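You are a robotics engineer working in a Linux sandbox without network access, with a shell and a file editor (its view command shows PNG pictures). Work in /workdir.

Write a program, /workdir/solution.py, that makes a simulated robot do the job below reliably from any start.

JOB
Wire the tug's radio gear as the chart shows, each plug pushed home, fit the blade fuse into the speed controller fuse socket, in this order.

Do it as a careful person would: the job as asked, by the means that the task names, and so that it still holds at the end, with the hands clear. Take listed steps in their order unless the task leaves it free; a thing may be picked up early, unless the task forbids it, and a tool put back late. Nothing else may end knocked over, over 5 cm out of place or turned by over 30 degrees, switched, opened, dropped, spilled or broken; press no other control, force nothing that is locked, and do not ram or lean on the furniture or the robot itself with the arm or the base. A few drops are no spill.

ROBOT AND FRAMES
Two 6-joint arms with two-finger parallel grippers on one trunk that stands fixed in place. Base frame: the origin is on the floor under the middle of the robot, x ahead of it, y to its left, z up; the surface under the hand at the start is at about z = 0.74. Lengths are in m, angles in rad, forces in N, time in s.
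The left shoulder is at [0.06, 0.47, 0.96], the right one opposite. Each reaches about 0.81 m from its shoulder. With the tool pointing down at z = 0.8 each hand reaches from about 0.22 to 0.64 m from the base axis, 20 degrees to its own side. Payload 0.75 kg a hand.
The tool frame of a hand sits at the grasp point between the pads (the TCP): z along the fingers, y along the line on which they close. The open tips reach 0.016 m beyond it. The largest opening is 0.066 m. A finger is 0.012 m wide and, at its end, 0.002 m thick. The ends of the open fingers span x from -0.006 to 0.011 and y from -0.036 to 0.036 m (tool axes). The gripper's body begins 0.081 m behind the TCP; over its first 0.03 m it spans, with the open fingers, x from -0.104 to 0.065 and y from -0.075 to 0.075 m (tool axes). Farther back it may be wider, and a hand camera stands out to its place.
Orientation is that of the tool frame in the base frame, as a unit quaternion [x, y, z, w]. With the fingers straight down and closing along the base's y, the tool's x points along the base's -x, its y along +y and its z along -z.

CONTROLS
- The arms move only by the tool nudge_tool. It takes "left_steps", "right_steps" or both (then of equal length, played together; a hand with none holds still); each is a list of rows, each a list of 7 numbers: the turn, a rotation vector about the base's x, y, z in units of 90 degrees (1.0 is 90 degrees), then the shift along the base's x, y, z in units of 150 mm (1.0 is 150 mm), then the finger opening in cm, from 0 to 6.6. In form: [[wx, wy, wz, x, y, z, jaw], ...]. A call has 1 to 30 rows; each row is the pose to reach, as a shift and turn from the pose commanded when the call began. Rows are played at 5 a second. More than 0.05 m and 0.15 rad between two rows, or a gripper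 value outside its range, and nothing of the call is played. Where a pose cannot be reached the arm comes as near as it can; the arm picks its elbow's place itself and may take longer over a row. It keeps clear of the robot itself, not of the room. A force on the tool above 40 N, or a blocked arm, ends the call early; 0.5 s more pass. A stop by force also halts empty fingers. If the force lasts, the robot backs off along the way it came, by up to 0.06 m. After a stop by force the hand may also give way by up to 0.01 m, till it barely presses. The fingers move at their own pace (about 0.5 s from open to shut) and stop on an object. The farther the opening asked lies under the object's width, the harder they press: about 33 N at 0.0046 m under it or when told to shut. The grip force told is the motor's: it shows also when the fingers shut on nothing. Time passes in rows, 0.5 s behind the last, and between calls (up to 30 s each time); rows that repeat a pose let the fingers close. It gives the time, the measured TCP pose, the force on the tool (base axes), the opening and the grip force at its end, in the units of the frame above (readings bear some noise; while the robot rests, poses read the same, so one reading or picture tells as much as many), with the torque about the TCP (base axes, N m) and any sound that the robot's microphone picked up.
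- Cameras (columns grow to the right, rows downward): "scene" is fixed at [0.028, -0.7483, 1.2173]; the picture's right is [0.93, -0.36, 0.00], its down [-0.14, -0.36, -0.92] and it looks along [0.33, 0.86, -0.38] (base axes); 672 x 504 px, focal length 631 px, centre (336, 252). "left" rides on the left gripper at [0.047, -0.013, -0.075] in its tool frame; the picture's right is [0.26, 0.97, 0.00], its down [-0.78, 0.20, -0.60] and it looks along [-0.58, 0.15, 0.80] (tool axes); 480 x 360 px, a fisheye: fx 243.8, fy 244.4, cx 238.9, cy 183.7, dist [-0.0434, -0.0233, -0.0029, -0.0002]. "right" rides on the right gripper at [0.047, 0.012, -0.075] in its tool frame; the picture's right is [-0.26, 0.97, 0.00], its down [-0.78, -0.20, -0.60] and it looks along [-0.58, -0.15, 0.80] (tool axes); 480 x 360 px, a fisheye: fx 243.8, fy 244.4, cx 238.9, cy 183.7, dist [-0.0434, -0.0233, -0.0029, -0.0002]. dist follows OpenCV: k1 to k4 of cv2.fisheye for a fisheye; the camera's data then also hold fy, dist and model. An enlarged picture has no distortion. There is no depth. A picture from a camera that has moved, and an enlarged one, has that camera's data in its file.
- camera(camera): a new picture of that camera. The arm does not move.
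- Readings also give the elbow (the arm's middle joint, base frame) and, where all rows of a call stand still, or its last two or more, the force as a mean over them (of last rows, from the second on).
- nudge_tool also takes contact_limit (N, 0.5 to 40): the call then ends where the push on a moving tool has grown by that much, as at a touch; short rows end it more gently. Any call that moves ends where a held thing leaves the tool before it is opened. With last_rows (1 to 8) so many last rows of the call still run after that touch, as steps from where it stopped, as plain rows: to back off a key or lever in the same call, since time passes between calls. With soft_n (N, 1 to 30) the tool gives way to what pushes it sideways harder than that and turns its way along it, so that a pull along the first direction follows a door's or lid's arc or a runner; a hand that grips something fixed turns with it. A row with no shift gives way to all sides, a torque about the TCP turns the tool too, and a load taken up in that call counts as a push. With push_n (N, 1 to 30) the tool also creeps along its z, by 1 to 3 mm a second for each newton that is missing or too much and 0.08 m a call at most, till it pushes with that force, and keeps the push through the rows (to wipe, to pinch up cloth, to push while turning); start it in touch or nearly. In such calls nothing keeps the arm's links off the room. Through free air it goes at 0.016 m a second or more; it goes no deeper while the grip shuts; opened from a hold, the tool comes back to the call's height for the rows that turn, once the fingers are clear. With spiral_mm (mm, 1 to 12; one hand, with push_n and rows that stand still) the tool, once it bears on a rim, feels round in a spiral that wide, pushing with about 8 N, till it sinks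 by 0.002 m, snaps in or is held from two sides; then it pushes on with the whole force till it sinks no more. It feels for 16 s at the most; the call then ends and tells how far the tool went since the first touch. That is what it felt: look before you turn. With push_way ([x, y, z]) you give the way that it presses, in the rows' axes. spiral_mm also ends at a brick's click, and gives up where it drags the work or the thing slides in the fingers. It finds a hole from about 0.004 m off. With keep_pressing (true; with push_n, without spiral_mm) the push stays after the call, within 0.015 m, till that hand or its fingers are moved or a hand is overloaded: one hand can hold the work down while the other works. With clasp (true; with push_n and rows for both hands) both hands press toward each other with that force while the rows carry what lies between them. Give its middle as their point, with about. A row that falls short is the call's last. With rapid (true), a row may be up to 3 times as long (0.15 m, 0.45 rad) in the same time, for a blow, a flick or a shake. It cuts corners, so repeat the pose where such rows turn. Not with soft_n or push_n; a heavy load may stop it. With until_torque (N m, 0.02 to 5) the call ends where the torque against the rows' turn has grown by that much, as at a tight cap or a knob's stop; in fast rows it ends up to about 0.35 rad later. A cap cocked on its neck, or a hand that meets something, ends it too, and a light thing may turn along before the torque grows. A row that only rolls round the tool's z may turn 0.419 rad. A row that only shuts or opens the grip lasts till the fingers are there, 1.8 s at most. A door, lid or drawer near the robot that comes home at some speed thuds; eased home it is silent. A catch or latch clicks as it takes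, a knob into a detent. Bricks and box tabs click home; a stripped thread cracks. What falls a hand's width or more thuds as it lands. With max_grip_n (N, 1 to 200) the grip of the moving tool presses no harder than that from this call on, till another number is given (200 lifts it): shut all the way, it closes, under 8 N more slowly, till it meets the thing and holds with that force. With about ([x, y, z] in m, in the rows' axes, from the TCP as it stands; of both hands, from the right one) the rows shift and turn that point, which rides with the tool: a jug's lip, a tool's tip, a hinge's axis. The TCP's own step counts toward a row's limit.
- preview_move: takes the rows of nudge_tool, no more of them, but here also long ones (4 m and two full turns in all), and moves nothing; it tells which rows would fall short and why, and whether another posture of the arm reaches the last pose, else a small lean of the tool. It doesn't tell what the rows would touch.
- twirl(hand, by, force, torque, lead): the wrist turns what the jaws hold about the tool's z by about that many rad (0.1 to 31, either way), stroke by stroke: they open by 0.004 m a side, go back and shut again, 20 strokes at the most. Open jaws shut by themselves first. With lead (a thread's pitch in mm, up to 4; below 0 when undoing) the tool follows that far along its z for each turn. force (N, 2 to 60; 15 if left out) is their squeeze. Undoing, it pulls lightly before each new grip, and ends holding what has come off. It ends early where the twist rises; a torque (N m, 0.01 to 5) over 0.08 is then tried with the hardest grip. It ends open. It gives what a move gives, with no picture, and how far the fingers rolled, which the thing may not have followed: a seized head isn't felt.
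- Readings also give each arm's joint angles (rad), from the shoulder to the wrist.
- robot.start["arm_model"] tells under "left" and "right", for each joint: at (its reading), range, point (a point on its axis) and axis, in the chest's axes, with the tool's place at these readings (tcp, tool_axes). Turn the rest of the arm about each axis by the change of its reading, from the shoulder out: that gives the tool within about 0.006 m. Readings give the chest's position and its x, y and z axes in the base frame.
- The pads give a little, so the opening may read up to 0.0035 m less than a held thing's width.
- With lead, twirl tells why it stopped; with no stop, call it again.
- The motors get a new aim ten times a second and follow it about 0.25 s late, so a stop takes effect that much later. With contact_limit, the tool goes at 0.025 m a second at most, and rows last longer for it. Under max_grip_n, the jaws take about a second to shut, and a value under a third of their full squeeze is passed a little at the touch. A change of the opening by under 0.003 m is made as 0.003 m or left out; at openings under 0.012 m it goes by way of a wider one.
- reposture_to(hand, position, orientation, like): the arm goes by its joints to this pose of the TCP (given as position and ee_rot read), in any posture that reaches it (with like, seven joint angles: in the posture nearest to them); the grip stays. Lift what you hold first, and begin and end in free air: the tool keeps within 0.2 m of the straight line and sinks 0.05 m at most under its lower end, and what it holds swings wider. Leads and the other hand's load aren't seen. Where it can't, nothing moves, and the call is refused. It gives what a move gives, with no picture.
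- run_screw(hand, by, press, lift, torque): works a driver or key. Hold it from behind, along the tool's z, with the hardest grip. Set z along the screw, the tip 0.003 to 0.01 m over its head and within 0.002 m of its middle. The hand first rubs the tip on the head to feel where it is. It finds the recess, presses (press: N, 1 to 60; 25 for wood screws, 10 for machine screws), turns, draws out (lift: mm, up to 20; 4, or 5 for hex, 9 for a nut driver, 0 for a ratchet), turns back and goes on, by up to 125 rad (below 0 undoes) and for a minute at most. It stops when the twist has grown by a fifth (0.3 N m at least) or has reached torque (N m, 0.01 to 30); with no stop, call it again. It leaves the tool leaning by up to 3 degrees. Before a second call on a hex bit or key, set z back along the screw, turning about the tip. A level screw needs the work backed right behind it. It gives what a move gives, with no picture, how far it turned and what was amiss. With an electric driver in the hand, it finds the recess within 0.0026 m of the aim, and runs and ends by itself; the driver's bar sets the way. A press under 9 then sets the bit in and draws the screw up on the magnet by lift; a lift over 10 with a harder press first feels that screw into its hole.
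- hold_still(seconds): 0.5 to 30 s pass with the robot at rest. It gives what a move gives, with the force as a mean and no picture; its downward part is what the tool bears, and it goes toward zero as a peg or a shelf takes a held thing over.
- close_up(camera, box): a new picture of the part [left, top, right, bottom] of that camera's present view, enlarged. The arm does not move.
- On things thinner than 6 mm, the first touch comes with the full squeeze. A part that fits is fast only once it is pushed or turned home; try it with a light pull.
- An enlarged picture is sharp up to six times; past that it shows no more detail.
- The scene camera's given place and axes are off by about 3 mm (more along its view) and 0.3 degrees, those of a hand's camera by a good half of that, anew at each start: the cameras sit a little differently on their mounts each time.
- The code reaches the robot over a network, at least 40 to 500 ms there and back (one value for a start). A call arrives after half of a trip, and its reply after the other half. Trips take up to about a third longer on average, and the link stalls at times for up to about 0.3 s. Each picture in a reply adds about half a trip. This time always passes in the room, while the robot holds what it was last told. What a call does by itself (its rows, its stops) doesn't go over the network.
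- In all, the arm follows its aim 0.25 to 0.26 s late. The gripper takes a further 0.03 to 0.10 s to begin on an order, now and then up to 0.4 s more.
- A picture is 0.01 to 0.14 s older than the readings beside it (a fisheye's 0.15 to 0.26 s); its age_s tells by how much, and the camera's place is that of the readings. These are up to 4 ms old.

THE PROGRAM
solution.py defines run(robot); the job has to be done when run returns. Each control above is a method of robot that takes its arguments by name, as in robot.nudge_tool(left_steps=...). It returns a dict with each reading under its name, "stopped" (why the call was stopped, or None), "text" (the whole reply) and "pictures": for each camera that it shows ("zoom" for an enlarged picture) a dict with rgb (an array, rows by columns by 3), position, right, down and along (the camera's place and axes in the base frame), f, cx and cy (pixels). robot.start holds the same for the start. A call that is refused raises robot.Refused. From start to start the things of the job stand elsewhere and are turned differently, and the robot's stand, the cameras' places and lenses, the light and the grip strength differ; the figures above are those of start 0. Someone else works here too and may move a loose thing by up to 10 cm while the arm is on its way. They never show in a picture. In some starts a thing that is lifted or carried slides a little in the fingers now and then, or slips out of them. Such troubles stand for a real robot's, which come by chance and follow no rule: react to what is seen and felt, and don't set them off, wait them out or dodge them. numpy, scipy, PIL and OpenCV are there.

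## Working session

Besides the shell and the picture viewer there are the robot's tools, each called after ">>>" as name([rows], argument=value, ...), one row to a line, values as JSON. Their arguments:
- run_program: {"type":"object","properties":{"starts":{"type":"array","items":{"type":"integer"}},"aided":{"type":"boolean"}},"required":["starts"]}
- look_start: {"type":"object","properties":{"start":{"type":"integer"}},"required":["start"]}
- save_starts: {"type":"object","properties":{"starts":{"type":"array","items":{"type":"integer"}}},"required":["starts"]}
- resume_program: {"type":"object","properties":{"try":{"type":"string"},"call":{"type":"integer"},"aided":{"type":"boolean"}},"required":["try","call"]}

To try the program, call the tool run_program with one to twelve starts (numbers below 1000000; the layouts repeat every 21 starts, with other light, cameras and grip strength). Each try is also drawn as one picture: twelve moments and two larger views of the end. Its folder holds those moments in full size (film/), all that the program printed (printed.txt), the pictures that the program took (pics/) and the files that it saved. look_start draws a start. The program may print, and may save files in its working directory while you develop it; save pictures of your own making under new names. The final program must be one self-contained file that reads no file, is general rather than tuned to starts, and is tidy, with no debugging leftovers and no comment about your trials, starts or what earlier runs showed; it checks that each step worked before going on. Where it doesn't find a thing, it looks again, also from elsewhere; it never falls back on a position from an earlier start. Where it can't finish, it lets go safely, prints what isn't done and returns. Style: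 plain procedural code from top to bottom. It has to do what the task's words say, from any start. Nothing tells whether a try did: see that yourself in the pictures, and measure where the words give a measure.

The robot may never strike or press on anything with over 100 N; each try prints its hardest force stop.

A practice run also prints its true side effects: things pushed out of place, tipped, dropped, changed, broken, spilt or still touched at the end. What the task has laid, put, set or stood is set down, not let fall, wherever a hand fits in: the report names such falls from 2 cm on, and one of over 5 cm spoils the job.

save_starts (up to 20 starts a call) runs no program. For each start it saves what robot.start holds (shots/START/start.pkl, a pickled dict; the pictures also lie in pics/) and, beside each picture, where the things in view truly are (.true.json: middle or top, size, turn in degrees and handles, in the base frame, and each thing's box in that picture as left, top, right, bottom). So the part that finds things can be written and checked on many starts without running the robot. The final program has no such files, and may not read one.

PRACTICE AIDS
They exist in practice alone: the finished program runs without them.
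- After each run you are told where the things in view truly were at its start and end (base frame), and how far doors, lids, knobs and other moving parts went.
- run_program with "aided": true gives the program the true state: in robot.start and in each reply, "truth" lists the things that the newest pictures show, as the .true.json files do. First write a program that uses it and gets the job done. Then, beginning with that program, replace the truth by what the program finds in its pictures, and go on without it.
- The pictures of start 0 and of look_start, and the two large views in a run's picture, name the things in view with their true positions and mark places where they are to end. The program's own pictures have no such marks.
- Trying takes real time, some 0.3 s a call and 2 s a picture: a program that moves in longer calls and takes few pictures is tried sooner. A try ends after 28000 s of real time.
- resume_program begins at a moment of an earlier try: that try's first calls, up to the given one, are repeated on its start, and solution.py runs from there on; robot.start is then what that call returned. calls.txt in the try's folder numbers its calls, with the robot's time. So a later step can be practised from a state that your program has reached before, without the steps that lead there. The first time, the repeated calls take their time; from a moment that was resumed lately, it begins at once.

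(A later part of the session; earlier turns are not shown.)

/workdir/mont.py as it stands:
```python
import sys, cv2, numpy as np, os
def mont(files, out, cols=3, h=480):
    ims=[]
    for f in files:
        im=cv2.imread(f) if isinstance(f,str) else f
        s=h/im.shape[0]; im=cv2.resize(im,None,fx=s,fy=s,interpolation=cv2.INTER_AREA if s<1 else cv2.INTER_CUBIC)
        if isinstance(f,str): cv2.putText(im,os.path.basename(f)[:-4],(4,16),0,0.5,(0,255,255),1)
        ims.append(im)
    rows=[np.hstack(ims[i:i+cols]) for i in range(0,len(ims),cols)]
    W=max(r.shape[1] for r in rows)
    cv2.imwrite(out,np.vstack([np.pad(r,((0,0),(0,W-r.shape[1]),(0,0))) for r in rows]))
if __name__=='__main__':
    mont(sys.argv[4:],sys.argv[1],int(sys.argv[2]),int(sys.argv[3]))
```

```bash
cd /workdir; ./last 3 | cut -c1-220
```

```text
runs/020_start0
[3] hand True [-2.3 -0.8 -0.4]
[7] calib left True [ 1.9 -1.  -0.6] [-0.5192 -0.003  -0.7403]
[9] hand True [-1.9 -1.2 -0.3]
[13] calib right False [ 0.1 -1.2 -2.5] [-0.5166  0.0041 -0.7407]
[17] SURVEY set() [('yellow', [-253.0, -165.0], -91), ('yellow', [-245.0, 199.0], 89), ('green', [-232.0, 100.0], 97), ('green', [-188.0, -252.0], -82), ('orange', [-165.0, 206.0], 120), ('red', [-107.0, 292.0], 107), ('
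[17] MOVE right blue [-0.0413 -0.278 ] CH2 0.1833
[19] again [-0.8 -4.1 -2.3] [ 0.1 -2.3 -1.1] 0.0046 0.9873
[19] grip 0.7816 pitch 12.0 inset 2.0 open 0.025
[21] again [-0.8  1.5  0.5] [ 0.002   0.4712 -0.0644] 0.0051 0.9873
[26] down [ 0.3  3.  -1. ]
[27] shut 0.0113
[31]   found [-0.  -2.1  0. ] [-0.0308 -0.3587 -0.6507] 0.6203
[31]   ring [ 0.5  3.2 -0.5] 0.3333
[31]     truth-est [-0.2 -4.3  0.9] tilt 90 est 90.7
[36]   held [ 0.     -0.1039  0.0247] [-0.0345  0.0067 -0.0249] 0.7722
[36]   ring [-0.5  3.3 -0.4] 0.5625
[36]     truth-est [ 0.2 -0.7  0.8] tilt 90 est 90.1
[41]   held [ 0.     -0.1164 -0.0278] [-0.099   0.0891  0.0493] 0.9114
[41]   ring [ 0.1303 -0.1568  0.2677] 0.7917
[41]     truth-est [-0.2 -0.4  1.7] tilt 89 est 90.0
[45] ENTER blue CH2 roll 8.0
[47]   push 0 [-11.1   0.3  -0.8] [ 0.3 -0.1  0.6] [12.2, 11.5, -3.9]
[48]   push 5 [-9.   0.4  0.4] [ 0.4 -0.1 -0. ] [-16.7, -8.6, 0.0]
[49]   push 10 [-5.8  0.7  1.1] [ 0.5  0.1 -0.2] [-23.4, -11.1, -0.8]
[50]    <50> stopped in row 2 (right hand): the force on the tool passed its limit at 40 N (the readings are from after the stop); the commanded pose is now the measured one []
[50]   push 14 [-5.9  1.1  1.3] [ 0.4  1.  -0.4] [3.5, 3.4, 3.2]
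[51] RESULT blue CH2 False
[52]     truth-est [-0.1 -1.1  0.7] tilt 85 est 89.0
[56] calib right True [ 0.5 -1.5 -2.4] [-0.5161  0.0009 -0.7415]
[60] SURVEY set() [('yellow', [-253.0, -165.0], -91), ('yellow', [-245.0, 200.0], 89), ('green', [-232.0, 100.0], 97), ('green', [-188.0, -252.0], -82), ('orange', [-165.0, 206.0], 120), ('blue', [-100.0, 41.0], 25), ('r
[60] MOVE left red [-0.1075  0.2923] battery OUT 0.0833
[63] again [4.8 1.  1.4] [ 0.  -2.  -0.6] 0.0069 1.0
[63] grip 0.2306 pitch 12.0 inset 2.0 open 0.027
[65] again [-2.3  1.3  1.1] [ 0.0112  0.9313 -0.0483] 0.0078 1.0
[69] down [-1.5  0.9 -0.8]
[70] shut 0.0135
[74]   found [0.     0.4537 0.2704] [-2.6  0.3 -1. ] 0.4177
[79] SURVEY set() [('yellow', [-245.0, 199.0], 89), ('green', [-232.0, 99.0], 97), ('yellow', [-253.0, -165.0], -91), ('orange', [-168.0, 208.0], 127), ('green', [-188.0, -252.0], -82), ('red', [-93.0, 228.0], 10), ('blu
[79] MOVE left red [-0.068  0.072] BATT 0.1358
[81] again [-1.1 -0.2 -1. ] [-0.  -2.2  0.2] 0.0052 0.9494
[81] grip 0.1428 pitch 12.0 inset 2.0 open 0.027
[83] again [-0.9  0.2  1.1] [-0.   1.3  0. ] 0.0062 0.9367
[84] down [-1.  -1.3 -0.4]
[85] shut 0.0135
[88]   found [ 0.  -1.2 -0.1] [-0.4445  0.3143 -0.5201] 0.519
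[88]   ring [-2.3 -0.7 -0.9] 0.9583
[88]     truth-est [-0.6  0.2  1.8] tilt 91 est 91.6
[93]   held [-0.      0.0005 -0.1521] [ 0.0103 -0.0983 -0.0467] 0.481
[93]   found [-0.      0.3608 -0.2814] [ 0.2504 -0.0692 -0.4773] 0.519
[93]   ring [-0.6243  0.0179 -0.8828] 0.9583
[93]     truth-est [-1.5  0.4  1.4] tilt 90 est 90.1
[98]   held [ 0.     -0.3992  0.0234] [-0.0809 -0.0615  0.1069] 0.6329
[98]   ring [ 0.1107 -0.4469  0.1697] 0.7708
[98]     truth-est [-0.7 -0.3  1.4] tilt 90 est 90.4
[102] ENTER red BATT roll -8.0
[104]   push 0 [-7.2 -0.  -1.7] [-0.2 -0.1 -0.5] [9.8, -11.6, -0.8]
[105]   push 5 [-6.1 -0.2 -1.3] [-0.1 -0.2 -0.2] [-19.6, 10.2, -0.9]
[106]   push 10 [-5.  -0.2 -1.1] [-0.   0.2  0.1] [-25.3, 12.7, -2.1]
[107]   push 14 [-2.5 -0.1  1.7] [-0.   0.3  0. ] [-25.6, 7.8, -5.0]
[108]    <108> stopped in row 2 (left hand): the force on the tool passed its limit at 40 N (the readings are from after the stop); the commanded pose is now the measured one []
[108]   push 18 [-2.6  0.2  1.8] [-0.2  0.4  0.4] [1.5, -0.1, 2.6]
[109] RESULT red BATT False
[110]     truth-est [-1.4 -0.2  1.1] tilt 83 est 89.6
[114] calib left True [ 2.1 -0.9 -0.7] [-0.5175 -0.003  -0.7387]
[114] SEATED {}
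real 188 s
runs/020_start13
[3] hand True [-0.1411 -0.5106 -0.6697]
[7] calib left True [ 1.2  0.6 -2.7] [-0.5178  0.0011 -0.7399]
[9] hand True [-0.4  1.8  2.8]
[13] calib right True [-1.1  1.3  5.1] [-0.5167 -0.0037 -0.7416]
[16] SURVEY set() [('yellow', [-300.0, 138.0], 97), ('green', [-217.0, -129.0], -81), ('yellow', [-259.0, -223.0], -84), ('green', [-271.0, 220.0], 98), ('red', [-140.0, 181.0], 90), ('red', [-139.0, -82.0], -90), ('oran
[16] MOVE right blue [-0.0503 -0.2194] CH2 0.126
[19] again [ 4.6  1.3 -0.7] [-0.0077 -0.9756 -0.5874] 0.005 0.9873
[19] grip 0.4958 pitch 12.0 inset 2.0 open 0.025
[21] again [-1.8 -1.2  0.1] [-0.0015  0.8751  0.0182] 0.0051 0.9873
[26] down [-0.6456  0.1694 -0.8959]
[27] shut 0.0115
[31]   found [0.  5.7 0.2] [-1.4 -0.3 -0.6] 0.4684
[37] SURVEY {'red'} [('yellow', [-300.0, 138.0], 97), ('yellow', [-259.0, -224.0], -84), ('green', [-271.0, 220.0], 98), ('green', [-218.0, -129.0], -81), ('red', [-140.0, 181.0], 90), ('red', [-140.0, -82.0], -90), ('or
[37] MOVE right blue [-0.1035 -0.165 ] CH2 0.1278
[39] again [ 2.5  0.4 -1.3] [-0.  -3.  -0.1] 0.0044 1.0
[39] grip 0.126 pitch 12.0 inset 2.0 open 0.025
[41] again [-2.2 -0.4  0.8] [0.  1.1 0.2] 0.0052 1.0
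[46] down [-0.5 -1.5 -0.9]
[47] shut 0.0115
[50]   found [-0.   3.8 -0. ] [-1.2 -0.6 -0.3] 0.443
[55] SURVEY {'red'} [('yellow', [-300.0, 138.0], 97), ('green', [-271.0, 220.0], 99), ('yellow', [-259.0, -224.0], -84), ('green', [-217.0, -129.0], -81), ('red', [-140.0, 181.0], 90), ('red', [-140.0, -82.0], -90), ('or
[55] MOVE right blue [-0.0849 -0.1452] CH2 0.1378
[57] again [ 1.2 -0.1 -2.3] [-0.  -2.4 -0. ] 0.0036 1.0
[57] grip 0.126 pitch 12.0 inset 2.0 open 0.025
[59] again [-1.8  0.8  1.9] [0.  1.3 0.3] 0.0054 0.9747
[60] down [-1.5  1.8  0.2]
[61] shut 0.0115
[64]   found [0.  7.9 0.2] [-1.7 -0.4 -0.6] 0.4304
[64] SEATED {}
real 115 s
runs/020_start20
[3] hand True [0.975 0.089 0.487]
[7] calib left True [-1.4 -2.3 -0.7] [-0.5149 -0.0021 -0.7416]
[9] hand True [ 0.7 -2.4 -3.3]
[13] calib right False [-1.6 -0.4 -0.1] [-0.5192  0.0071 -0.7367]
[16] SURVEY set() [('green', [-267.0, -170.0], -104), ('green', [-182.0, 173.0], 76), ('red', [-161.0, -140.0], -96), ('red', [-134.0, 122.0], 84), ('blue', [-98.0, -174.0], -91), ('blue', [-94.0, 120.0], 89), ('yellow',
[16] MOVE right blue [-0.0981 -0.1739] CH2 0.126
[19] again [ 1.  -1.4  2. ] [-0.  -2.2 -0.3] 0.0077 0.9873
[19] grip 0.4595 pitch 12.0 inset 2.0 open 0.025
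[21] again [-0.2166  0.2094  0.5646] [-0.0093  0.269   0.0913] 0.0083 0.9873
[26] down [ 0.8  1.2 -3. ]
[27] shut 0.0115
[31]   found [ 0.  -4.2 -0.5] [ 0.3081 -0.2413 -0.0428] 0.5443
[31]   ring [-0.6  0.9 -1. ] 0.375
[31]     truth-est [ 1.9 -1.1  0.2] tilt 92 est 91.8
[35]   held [-0.     -0.1712 -0.1514] [ 0.077  -0.032   0.0663] 0.7089
[35]   ring [-0.6  1.4 -0.5] 0.7917
[35]     truth-est [ 1.8 -0.9 -1.1] tilt 91 est 90.1
[40]   held [-0.     -0.0276  0.0369] [ 0.0693 -0.0064  0.0645] 0.8481
[40]   ring [-0.2186  0.089  -0.2028] 0.8125
[40]     truth-est [ 1.5 -0.4 -1.5] tilt 90 est 89.4
[44] ENTER blue CH2 roll 8.0
[46]   push 0 [-11.3   0.5  -1.9] [ 0.2 -0.3  0. ] [5.1, 7.2, 4.4]
[47]   push 5 [-10.6   0.9  -1.4] [ 0.5 -0.1  0.1] [-20.2, -12.3, -1.4]
[48]   push 10 [-6.4  1.1  0.1] [ 0.4 -0.1 -0.5] [-24.9, -11.5, -0.3]
[49]    <49> None ['heard: snap']
[49]   push 14 [-1.1  1.2  2.6] [ 0.9 -0.3 -0.5] [-26.8, -10.4, -1.7]
[50] RESULT blue CH2 True
[51]     truth-est [ 0.7 -0.9 -1.7] tilt 88 est 90.3
[55] calib right True [-1.3 -1.7 -0.5] [-0.5168  0.0047 -0.7384]
[58] SURVEY set() [('blue', [-115.0, 101.0], 60)]
[58] MOVE left blue [-0.1153  0.1012] SIGNAL 1.6
[60] again [-0.8  3.6 -2.6] [ 0.  -0.5  1.2] 0.0033 0.9747
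[60] grip 1.8 pitch 20.0 inset 11.0 open 0.018
[62] again [-0.7 -0.9  1.1] [-0.003   0.5583  0.0359] 0.0044 0.9367
[67] down [ 0.  -4.3 -1.2]
[68] shut 0.0115
[71]   found [ 0.     -0.2832  0.0313] [ 0.6735  0.2738 -0.9919] 0.4684
[74] SURVEY set() [('blue', [-101.0, 63.0], 45)]
[74] MOVE left blue [-0.1013  0.0632] SIGNAL 0.3625
[76] again [-0.8  2.8 -2.3] [-0.0359  0.3072  0.3011] 0.0039 0.9873
[76] grip 0.3623 pitch 20.0 inset 2.0 open 0.025
[78] again [-0.4 -1.   0.8] [-0.0117  0.1445  0.051 ] 0.0048 1.0
[83] down [-1.4 -1.9 -0.6]
[84] shut 0.0118
[87]   found [0.     0.0229 0.4281] [-1.   0.7 -0.8] 0.4684
[87] SEATED {'CH2': 'blue'}
real 150 s
```

```bash
cd /workdir; ls; wc -l src/*.py; cat mk last py xlog.py x7.py dev.py
```

```text
build.sh
dev.py
geo1.py
geo2.py
geo3.py
geo4.py
geo5.py
last
mk
mont.py
pics
py
runs
shots
solution.py
src
start0
t1.py
t10.py
t11.py
t12.py
t2.py
t3.py
t4.py
t5.py
t6.py
t7.py
t8.py
t9.py
tmp
x1.py
x2.py
x3.py
x4.py
x5.py
x6.py
x7.py
xcommon.py
xlib.py
xlog.py
xres.py
  113 src/a_base.py
  146 src/b_board.py
  111 src/b_outline.py
   87 src/b_parts.py
  157 src/c_arm.py
  222 src/d_sight.py
  112 src/e_plan.py
  218 src/f_work.py
 1166 total
#!/bin/bash
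cd /workdir; cat xcommon.py "$@" > tmp/x.py; ./build.sh tmp/x.py
#!/bin/bash
cd /workdir; for d in $(ls -d runs/* | tail -${1:-1}); do echo $d; cat $d/notes.txt; done
#!/bin/bash
cd /workdir; PYTHONPATH=/workdir:$PYTHONPATH exec python3 "$@"


import pickle, time, sys, traceback
LOG = []
REPLAY = globals().get('REPLAY')
class Rec:
    def __init__(s, robot):
        s._r = robot; s.start = robot.start; s.Refused = getattr(robot, 'Refused', Exception); s.old = []
        if REPLAY:
            s.old = pickle.load(open('/workdir/runs/%s/log.pkl' % REPLAY[0], 'rb'))[:REPLAY[1] + 1]; s.start = s.old[0]
        LOG.append(dict(s.start, name='start', kw={}, n=0))
    def __getattr__(s, name):
        def call(**kw):
            if len(LOG) < len(s.old):
                r = s.old[len(LOG)]; assert r['name'] == name, (len(LOG), name, r['name'])
                if len(LOG) == len(s.old) - 1: NOTES.clear()
            else:
                r = getattr(s._r, name)(**kw)
            LOG.append(dict(r, name=name, kw=kw, n=len(LOG)))
            if 'left_position' in r:
                extra = [l for l in r['text'].split('\n') if not l.startswith(('stops so far', 'stopped in', 'left_', 'right_', 'time_s', 'chest', 'left joints', 'right joints'))]
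                if extra or r['stopped']: note('   <%d> %s %s' % (len(LOG) - 1, r['stopped'], extra))
            return r
        return call
NOTES = []
def note(*a):
    NOTES.append('[%d] ' % (len(LOG) - 1) + ' '.join(str(np.round(x, 4 if np.abs(x).max() < 1 else 1)) if isinstance(x, (np.ndarray, float)) else str(x) for x in a))
def state(**k): pass
def probe(arm, view, kind, grip):
    truth = LOG[-1].get('truth')
    if not truth: return
    name = 'blade fuse' if kind == 'orange' else kind + ' plug'
    yo = round(-arm['frame'][1, 3] / 0.05) * 0.05
    P = true_tool(arm) @ inverse(grip)
    c = place(P, X * (0.006 if kind == 'orange' else (LEADS[kind]['pin'] - 0.01) / 2)) + [0.515, yo, 0.74]
    t = min([t for t in truth if t['name'] == name], key=lambda t: np.linalg.norm(c - t['centre']), default=None)
    if t: note('    truth-est', np.round((t['centre'] - c) / MM, 1), 'tilt', t.get('tilt'), 'est', round(90 + np.arcsin(P[2, 0]) / DEG, 1))
np.set_printoptions(precision=4, suppress=True, linewidth=200)
def run(robot):
    t = time.time()
    try:
        main(Rec(robot))
    except Exception:
        NOTES.append(traceback.format_exc()); print(traceback.format_exc()[-400:])
    NOTES.append('real %.0f s' % (time.time() - t))
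    open('notes.txt', 'w').write('\n'.join(NOTES) + '\n')
    pickle.dump(LOG, open('log.pkl', 'wb'))
ROUNDS = 3
import glob,pickle,time,sys
for f in sorted(glob.glob('/workdir/src/*.py')): exec(open(f).read())
from mont import mont
np.set_printoptions(precision=4,suppress=True,linewidth=200)
def tool_pose(e,h): return pose(Rotation.from_quat(e[h+'_ee_rot']).as_matrix(),e[h+'_position'])
def jac(a,q):
    T=tool_for(a,q); J=np.zeros((6,6))
    for i in range(6):
        U=tool_for(a,q+1e-5*np.eye(6)[i]); J[:,i]=np.r_[U[:3,3]-T[:3,3],turn_vector(U@inverse(T))]/1e-5
    return J
def load(d): return pickle.load(open(glob.glob('/workdir/runs/%s*/log.pkl'%d)[0],'rb'))
def views(L):
    out=[]
    for e in L[1:]:
        for k,v in e.get('pictures',{}).items():
            out.append(dict(v,hand=e['kw'].get('camera'),n=e['n'],kind=k,truth=e.get('truth')))
    return out
def bgr(v): return np.ascontiguousarray(v['rgb'][:,:,::-1])
def reading(L,n):
    while 'left_position' not in L[n]: n-=1
    return L[n]
def prep(v,pose_=np.eye(4),gains=np.ones(3)):
    v['image']=cv2.GaussianBlur(v['rgb'].astype(np.float32)*np.float32(gains),(0,0),0.8); v['pose']=pose_; return v
def draw(v,outline,T,im=None,col=(0,255,255),up=2):
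    if im is None: im=cv2.resize(cv2.convertScaleAbs(bgr(v),alpha=1.3),None,fx=up,fy=up,interpolation=cv2.INTER_CUBIC)
    F=inverse(v['pose'])@T; mk=stack_marks(outline(inverse(F)[:3,3])); sp,n=project_marks(v,F,mk)
    for p in (sp+0.5)*up-0.5: cv2.circle(im,(int(round(p[0]*8)),int(round(p[1]*8))),10,col,-1,cv2.LINE_AA,3)
    return im
def load(d): return pickle.load(open((glob.glob('/workdir/runs/%s/log.pkl'%d)+glob.glob('/workdir/runs/%s*/log.pkl'%d))[0],'rb'))
```

```bash
cd /workdir; cat src/a_base.py src/b_board.py src/b_outline.py
```

```text
import itertools

import cv2
import numpy as np
from PIL import Image, ImageDraw, ImageFont
from scipy.optimize import least_squares
from scipy.spatial.transform import Rotation

MM = 0.001
DEG = np.pi / 180
HANDS = ("left", "right")
X, Y, Z = np.eye(3)


# ---------------------------------------------------------------- geometry

def unit(v):
    v = np.asarray(v, float)
    return v / np.linalg.norm(v, axis=-1, keepdims=True)


def turn(vector):
    return Rotation.from_rotvec(np.array(vector, float)).as_matrix()


def turn_vector(matrix):
    return Rotation.from_matrix(matrix[:3, :3]).as_rotvec()


def pose(rotation=np.eye(3), position=(0, 0, 0)):
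    result = np.eye(4)
    result[:3, :3], result[:3, 3] = rotation, position
    return result


def inverse(frame):
    return pose(frame[:3, :3].T, -frame[:3, :3].T @ frame[:3, 3])


def place(frame, points):
    return np.asarray(points, float) @ frame[:3, :3].T + frame[:3, 3]


def shifted(frame, shift):
    return pose(frame[:3, :3], frame[:3, 3] + shift)


def varied(frame, change):
    """The frame turned about its own origin by change[:3] and shifted by change[3:]."""
    return pose(turn(change[:3]) @ frame[:3, :3], frame[:3, 3] + change[3:6])


def wrap(angle):
    return (angle + np.pi) % (2 * np.pi) - np.pi


# ---------------------------------------------------------------- cameras

def camera_pose(view):
    axes = np.array([view["right"], view["down"], view["along"]], float).T
    return pose(Rotation.from_matrix(axes).as_matrix(), view["position"])


def fisheye_radius(view, angle):
    return angle * np.polyval(list(view["dist"])[::-1] + [1], angle ** 2)


def pixels(view, points):
    """Where points given in the camera's frame show in the picture."""
    x, y, z = np.moveaxis(np.asarray(points, float), -1, 0)
    if view.get("model") == "fisheye":
        radius = np.hypot(x, y) + 1e-12
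        scale = fisheye_radius(view, np.minimum(np.arctan2(radius, z), 1.35)) / radius
    else:
        scale = 1 / np.maximum(z, 1e-4)
    return np.stack([view["f"] * scale * x + view["cx"],
                     view.get("fy", view["f"]) * scale * y + view["cy"]], -1)


def rays(view, spots):
    """Unit sight lines, in the camera's frame, through pixels."""
    spots = np.asarray(spots, float)
    x = (spots[..., 0] - view["cx"]) / view["f"]
    y = (spots[..., 1] - view["cy"]) / view.get("fy", view["f"])
    if view.get("model") != "fisheye":
        return unit(np.stack([x, y, np.ones_like(x)], -1))
    radius = np.hypot(x, y) + 1e-12
    angles = np.linspace(0, 1.35, 400)
    angle = np.interp(radius, fisheye_radius(view, angles), angles)
    return np.stack([np.sin(angle) * x / radius, np.sin(angle) * y / radius, np.cos(angle)], -1)


def in_picture(view, spots, margin=2):
    height, width = view["rgb"].shape[:2]
    inside = ((spots[..., 0] >= margin) & (spots[..., 0] < width - margin)
              & (spots[..., 1] >= margin) & (spots[..., 1] < height - margin))
    if view.get("model") == "fisheye":
        inside &= np.hypot(spots[..., 0] - view["cx"], spots[..., 1] - view["cy"]) < 0.95 * view["f"]
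    return inside


def sample(image, spots):
    spots = np.asarray(spots, np.float32)
    return cv2.remap(image, spots[..., 0], spots[..., 1], cv2.INTER_LINEAR, borderMode=cv2.BORDER_REPLICATE)


def meet_plane(origin, directions, point, normal):
    return origin + directions * (np.dot(point - origin, normal) / (directions @ normal))[..., None]


def peak_offset(before, top, after):
    bend = before - 2 * top + after
    return np.where(bend < -1e-9, np.clip(0.5 * (before - after) / np.minimum(bend, -1e-9), -0.5, 0.5), 0)


# ---------------------------------------------------------------- the gear
# Board frame: the origin is on the table under the middle of the units' front
# faces, x points into the faces, y to the left, z up.

SOCKET_Z, TOP_Z = 0.042, 0.070
SOCKETS = {"motor IN": 0.245, "battery OUT": 0.180, "BATT": 0.113, "MOTOR": 0.068, "SIGNAL": 0.023,
           "CH1": -0.058, "CH2": -0.103, "CH3": -0.148, "servo IN": -0.235}
CHART = {"red": ("battery OUT", "BATT"), "yellow": ("motor IN", "MOTOR"),
         "blue": ("SIGNAL", "CH2"), "green": ("CH1", "servo IN")}
FUSE_SOCKET = np.array([0.040, 0.035, TOP_Z])
# The board, the five units, the heat sink and the aerial, each as two opposite corners.
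BLOCKS = np.array([[[-5, -270, 0], [85, 270, 14]], [[0, 220, 0], [50, 270, 70]], [[0, 152, 0], [75, 208, 70]],
                   [[0, 0, 0], [60, 135, 70]], [[0, -170, 0], [50, -35, 70]], [[0, -260, 0], [45, -210, 70]],
                   [[22, 75, 0], [60, 125, 79]], [[34, -161, 0], [42, -153, 121]]]) * MM

# Lettering in mm: text, y of its middle, width, height.
FRONT_WORDS = [("IN", 245, 13.6, 10.9), ("OUT", 179.7, 32, 10.8), ("BATT", 111.9, 38.3, 10.7),
               ("MOTOR", 68.4, 37.6, 7.6), ("SIGNAL", 23, 38.2, 7.5), ("CH1", -57, 27, 11),
               ("CH2", -103, 29.1, 10.9), ("CH3", -147.9, 29.2, 10.9), ("IN", -235, 13.6, 10.9)]
TOP_WORDS = [("MOTOR", 245.5, 38.1, 7.6), ("7.2 V", 180.1, 32.9, 10), ("SPEED", 106.8, 36.4, 7.7),
             ("CONTROLLER", 49, 73.9, 7.7), ("RECEIVER", -103.2, 69.1, 10), ("SERVO", -234.9, 39.4, 8.3)]
FINE = 0.125


def canvas(width, height):
    """Coordinates in mm, to the right and downward, of a finely drawn patch."""
    axes = [(np.arange(n) - (n - 1) / 2) * FINE for n in (8 * int(round(s / FINE / 8)) for s in (width, height))]
    return np.meshgrid(*axes)


def lettering(text, u, v, width, height):
    sheet = Image.new("L", (1000, 200))
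    ImageDraw.Draw(sheet).text((20, 20), text, fill=255, font=ImageFont.load_default(size=100), stroke_width=3)
    ink = np.pad(np.asarray(sheet.crop(sheet.getbbox()), np.float32) / 255, 1)
    rows, columns = ink.shape
    return sample(ink, np.stack([u / width * (columns - 2) + (columns - 1) / 2,
                                 v / height * (rows - 2) + (rows - 1) / 2], -1))


def board_marks():
    """The white marks on the gear: name, middle, the way down in the patch, the patch."""
    marks = []
    for name, y in SOCKETS.items():
        radius = np.hypot(*canvas(19, 19))
        marks.append((name, (0, y, SOCKET_Z), -Z, (radius < 7.2) & (radius > (3.5 if y > 0.05 else 2.5))))
    for words, x, z, down in ((FRONT_WORDS, 0, 0.060, -Z), (TOP_WORDS, 0.009, TOP_Z, -X)):
        for text, y, width, height in words:
            patch = lettering(text, *canvas(width + 2, height + 4), width, height)
            marks.append(("word " + text, (x, y * MM, z), down, patch))
    u, v = canvas(45, 27)
    v = v - 1
    label = (abs(u) < 20.1) & (v < 9.4) & ~((abs(abs(u) - 8) < 4.7) & (abs(v) < 1.25))
    marks.append(("fuse label", FUSE_SOCKET + MM * X, -X, label * (1 - lettering("FUSE", u, v + 11.5, 23, 6))))
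    return [(name, np.array(middle), down, patch.astype(np.float32)) for name, middle, down, patch in marks]


MARKS = board_marks()


def match_mark(view, white, camera, mark, reach, step):
    """The best matches of a mark within reach of its expected place: (score, sight line)."""
    _, middle, down, patch = mark
    to_camera = inverse(camera)
    sight = middle - camera[:3, 3]
    facing = np.dot(unit(sight), np.cross(-Y, down))
    if facing < 0.2 or not in_picture(view, pixels(view, place(to_camera, middle)), 0):
        return []
    pixel = np.linalg.norm(sight) / view["f"] / step
    patch = cv2.resize(patch, None, fx=FINE * MM / step, fy=FINE * MM / step, interpolation=cv2.INTER_AREA)
    patch = cv2.GaussianBlur(patch, (0, 0), sigmaX=max(0.5, 0.6 * pixel), sigmaY=max(0.5, 0.6 * pixel / facing))
    extra = np.ceil(np.array([reach / max(facing, 0.5), reach]) / step).astype(int) + 1
    v, u = [(np.arange(n) - (n - 1) / 2) * step for n in patch.shape + 2 * extra]
    grid = middle + u[None, :, None] * -Y + v[:, None, None] * down
    seen = sample(white, pixels(view, place(to_camera, grid)))
    scores = cv2.matchTemplate(seen, patch, cv2.TM_CCOEFF_NORMED)
    tops = (scores == cv2.dilate(scores, np.ones((5, 5)))) & (scores > 0.62)
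    found = []
    for row, column in np.argwhere(tops[1:-1, 1:-1]) + 1:
        dv = row - extra[0] + peak_offset(*scores[row - 1:row + 2, column])
        du = column - extra[1] + peak_offset(*scores[row, column - 1:column + 2])
        found.append((scores[row, column], unit(place(to_camera, middle + step * (du * -Y + dv * down)))))
    return sorted(found, key=lambda match: -match[0])[:3]


def whiteness(view, camera, step):
    blur = 0.4 * step * view["f"] / max(np.hypot(camera[0, 3], camera[2, 3] - SOCKET_Z), 0.05)
    return cv2.GaussianBlur(view["rgb"].min(2).astype(np.float32), (0, 0), max(blur, 0.3))


def fit_camera(prior, doubt, points, sights, errors, start=None):
    """The camera pose that sees the points along the sight lines, held near a prior pose."""
    def misfit(change):
        seen = unit(place(inverse(varied(prior, change)), points))
        return np.r_[((seen - sights) / errors[:, None]).ravel(), 0.5 * change / np.repeat(doubt, 3)]

    first = np.zeros(6) if start is None else np.r_[turn_vector(start @ inverse(prior)), start[:3, 3] - prior[:3, 3]]
    fit = least_squares(misfit, first, loss="soft_l1", x_scale=np.repeat([0.01, 0.002], 3))
    return varied(prior, fit.x), np.linalg.norm(fit.fun[:-6].reshape(-1, 3), axis=1)


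def search_board(view, prior, doubt):
    """A rough camera pose in the board frame, from the marks that agree with each other."""
    white = whiteness(view, prior, MM)
    index, scores, sights = [], [], []
    for i, mark in enumerate(MARKS):
        reach = min(0.06, 2 * (doubt[0] * np.linalg.norm(mark[1] - prior[:3, 3]) + doubt[1]))
        for score, sight in match_mark(view, white, prior, mark, reach, MM):
            index.append(i), scores.append(score), sights.append(sight)
    if len(set(index)) < 3:
        return None
    index, scores, sights = np.array(index), np.array(scores), np.array(sights)
    points = np.array([MARKS[i][1] for i in index])
    ranges = np.linalg.norm(points - prior[:3, 3], axis=1)
    expected = unit(place(inverse(prior), points))
    best, chosen = 0, []
    for a, b in itertools.combinations(np.argsort(-scores)[:25], 2):
        if index[a] == index[b]:
            continue
        swing = Rotation.align_vectors(sights[[a, b]], expected[[a, b]])[0]
        misses = np.linalg.norm(swing.apply(expected) - sights, axis=1) * ranges
        votes = (scores - 0.5) * np.exp(-(misses / 0.005) ** 2)
        agreeing = [max(np.flatnonzero(index == i), key=votes.__getitem__) for i in set(index[misses < 0.007])]
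        if votes[agreeing].sum() > best:
            best, chosen = votes[agreeing].sum(), agreeing
    if len(chosen) < 3:
        return None
    return fit_camera(prior, doubt, points[chosen], sights[chosen], MM / ranges[chosen])[0]


def refine_board(view, prior, doubt, start, reach=0.005):
    """The camera pose in the board frame, and the number of marks that fit it."""
    camera = start
    white = whiteness(view, start, 0.5 * MM)
    for radius in (reach, 0.002):
        found = [(mark, match) for mark in MARKS for match in match_mark(view, white, camera, mark, radius, 0.5 * MM)[:1]
                 if match[0] > 0.72]
        if not found:
            return start, 0
        points = np.array([mark[1] for mark, _ in found])
        sights = np.array([match[1] for _, match in found])
        errors = np.array([(0.15 / view["f"] + 0.1 * MM / np.linalg.norm(mark[1] - camera[:3, 3]))
                           * (1 + 12 * max(0, 0.9 - match[0])) for mark, match in found])
        camera, misses = fit_camera(prior, doubt, points, sights, errors, camera)
    return camera, np.count_nonzero(misses < 4)


# ---------------------------------------------------------------- colours and outlines

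# Hue and its spread in degrees, and the least saturation.
HUES = {"red": (1, 9, 0.25), "orange": (29, 7, 0.48), "yellow": (51, 6, 0.3), "green": (127, 8, 0.2),
        "blue": (221, 10, 0.22)}


def ramp(value, low, high):
    return np.clip((value - low) / (high - low), 0, 1)


def feature(view, kind):
    """An image that is about 1 higher inside a part of this kind than around it."""
    if kind not in view:
        image = view["image"]
        top, bottom = image.max(2), image.min(2)
        if kind == "dark":
            view[kind] = -2 * np.log(top + 10)
        elif kind == "white":
            view[kind] = 2 * np.log(bottom + 10)
        else:
            hue, spread, pale = HUES[kind]
            off = abs((cv2.cvtColor(image, cv2.COLOR_RGB2HSV)[..., 0] - hue + 180) % 360 - 180)
            view[kind] = ramp((top - bottom) / (top + 8), pale, pale + 0.18) * ramp(off, 1.7 * spread, spread)
    return view[kind]


def line_marks(kind, first, last, outward, count):
    """Outline marks of a straight edge: kind, point, direction along it, a direction out of the part."""
    first, last = np.array(first, float), np.array(last, float)
    return [(kind, first + share * (last - first), unit(last - first), outward)
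            for share in (np.arange(count) + 0.5) / count]


def stack_marks(marks):
    return [np.array(column) for column in zip(*marks)]


def project_marks(view, frames, marks):
    """Pixels of outline marks, and their outward normals, for one pose in the camera's frame or many."""
    _, points, along, outward = marks
    spots, ahead, out = [pixels(view, p @ np.swapaxes(frames[..., :3, :3], -1, -2) + frames[..., None, :3, 3])
                         for p in (points, points + 1e-4 * along, points + 1e-4 * outward)]
    normals = unit((ahead - spots)[..., ::-1] * [1, -1] + 1e-12)
    return spots, normals * np.sign(((out - spots) * normals).sum(-1, keepdims=True))


def contrast(view, kinds, spots, normals, width):
    """How much the picture looks like the part just inside each spot, and unlike it just outside."""
    result = np.zeros(spots.shape[:-1])
    for kind in set(kinds):
        mine, image = kinds == kind, feature(view, kind)
        step = width * normals[:, mine]
        result[:, mine] = sample(image, spots[:, mine] - step) - sample(image, spots[:, mine] + step)
    return np.clip(result, -0.3, 1) * in_picture(view, spots)


def edges_near(view, kinds, spots, normals, reach):
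    """The offset of the best edge along each normal, in pixels, and a weight for it."""
    steps = np.arange(-reach - 2, reach + 3.0)
    strip = spots + steps[:, None, None] * normals
    colours = sample(view["image"], strip)
    slope = np.linalg.norm(colours[2:] - colours[:-2], axis=2) / np.sqrt(20 + colours[1:-1].max(2))
    fits = contrast(view, kinds, strip[2:-2], np.broadcast_to(normals, strip[2:-2].shape), 3.5)
    tops = (slope[1:-1] >= slope[:-2]) & (slope[1:-1] >= slope[2:])
    strength = tops * np.minimum(slope[1:-1], 2.5) / 2.5 * np.maximum(fits, 0)
    best = np.argmax((strength + 0.01 * slope[1:-1] * (strength > 0)) * np.exp(-(steps[2:-2, None] / reach) ** 2), 0)
    each = np.arange(len(spots))
    offsets = steps[best + 2] + peak_offset(slope[best, each], slope[best + 1, each], slope[best + 2, each])
    return offsets, strength[best, each]


def changed(frame, changes):
    """The frame turned by changes[:3] and shifted by changes[3:], both in its own axes."""
    changes = np.asarray(changes, float)
    steps = np.zeros(changes.shape[:-1] + (4, 4))
    steps[..., :3, :3], steps[..., :3, 3], steps[..., 3, 3] = turn(changes[..., :3]), changes[..., 3:], 1
    return frame @ steps


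def fit_outline(view, outline, prior, doubt, search=None):
    """The pose of a part whose outline best fits the picture, and the share of the outline that was seen.

    The doubt of the prior pose and the search, a (span, count) for some of the six freedoms, are in the part's axes.
    """
    prior, doubt = inverse(view["pose"]) @ prior, np.array(doubt, float)
    scale = view["f"] / np.linalg.norm(prior[:3, 3])
    change = np.zeros(6)
    if search:
        spans = [np.linspace(-search[k][0], search[k][0], search[k][1]) if k in search else [0] for k in range(6)]
        tried = np.array(list(itertools.product(*spans)))
        marks = [column[::2] for column in stack_marks(outline(inverse(prior)[:3, 3]))]
        spots, normals = project_marks(view, changed(prior, tried), marks)
        scores = sum(contrast(view, marks[0], spots, normals, width * scale).mean(1) for width in (0.8 * MM, 1.8 * MM))
        change = tried[np.argmax(scores)]
    for reach in (2.0, 1.5, 1.0, 0.7, 0.5, 0.5):
        reach = int(max(3, reach * MM * scale))
        marks = stack_marks(outline(inverse(changed(prior, change))[:3, 3]))
        spots, normals = project_marks(view, changed(prior, change + 1e-5 * np.eye(7, 6, -1)), marks)
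        slopes = ((spots[1:] - spots[0]) * normals[0]).sum(2).T / 1e-5
        offsets, strength = edges_near(view, marks[0], spots[0], normals[0], reach)
        step, noise = np.zeros(6), 0.5 + 0.35 * MM * scale
        for softness in (3, 2, 1, 1):
            weights = strength / (1 + ((offsets - slopes @ step) / (softness * 0.2 * reach)) ** 2) / noise ** 2
            step = np.linalg.solve(slopes.T @ (weights[:, None] * slopes) + np.diag(doubt ** -2),
                                   slopes.T @ (weights * offsets) - change / doubt ** 2)
        change = change + step
    seen = (strength > 0.15) & (abs(offsets - slopes @ step) < 1 + 0.2 * MM * scale)
    return view["pose"] @ changed(prior, change), seen.mean()
```

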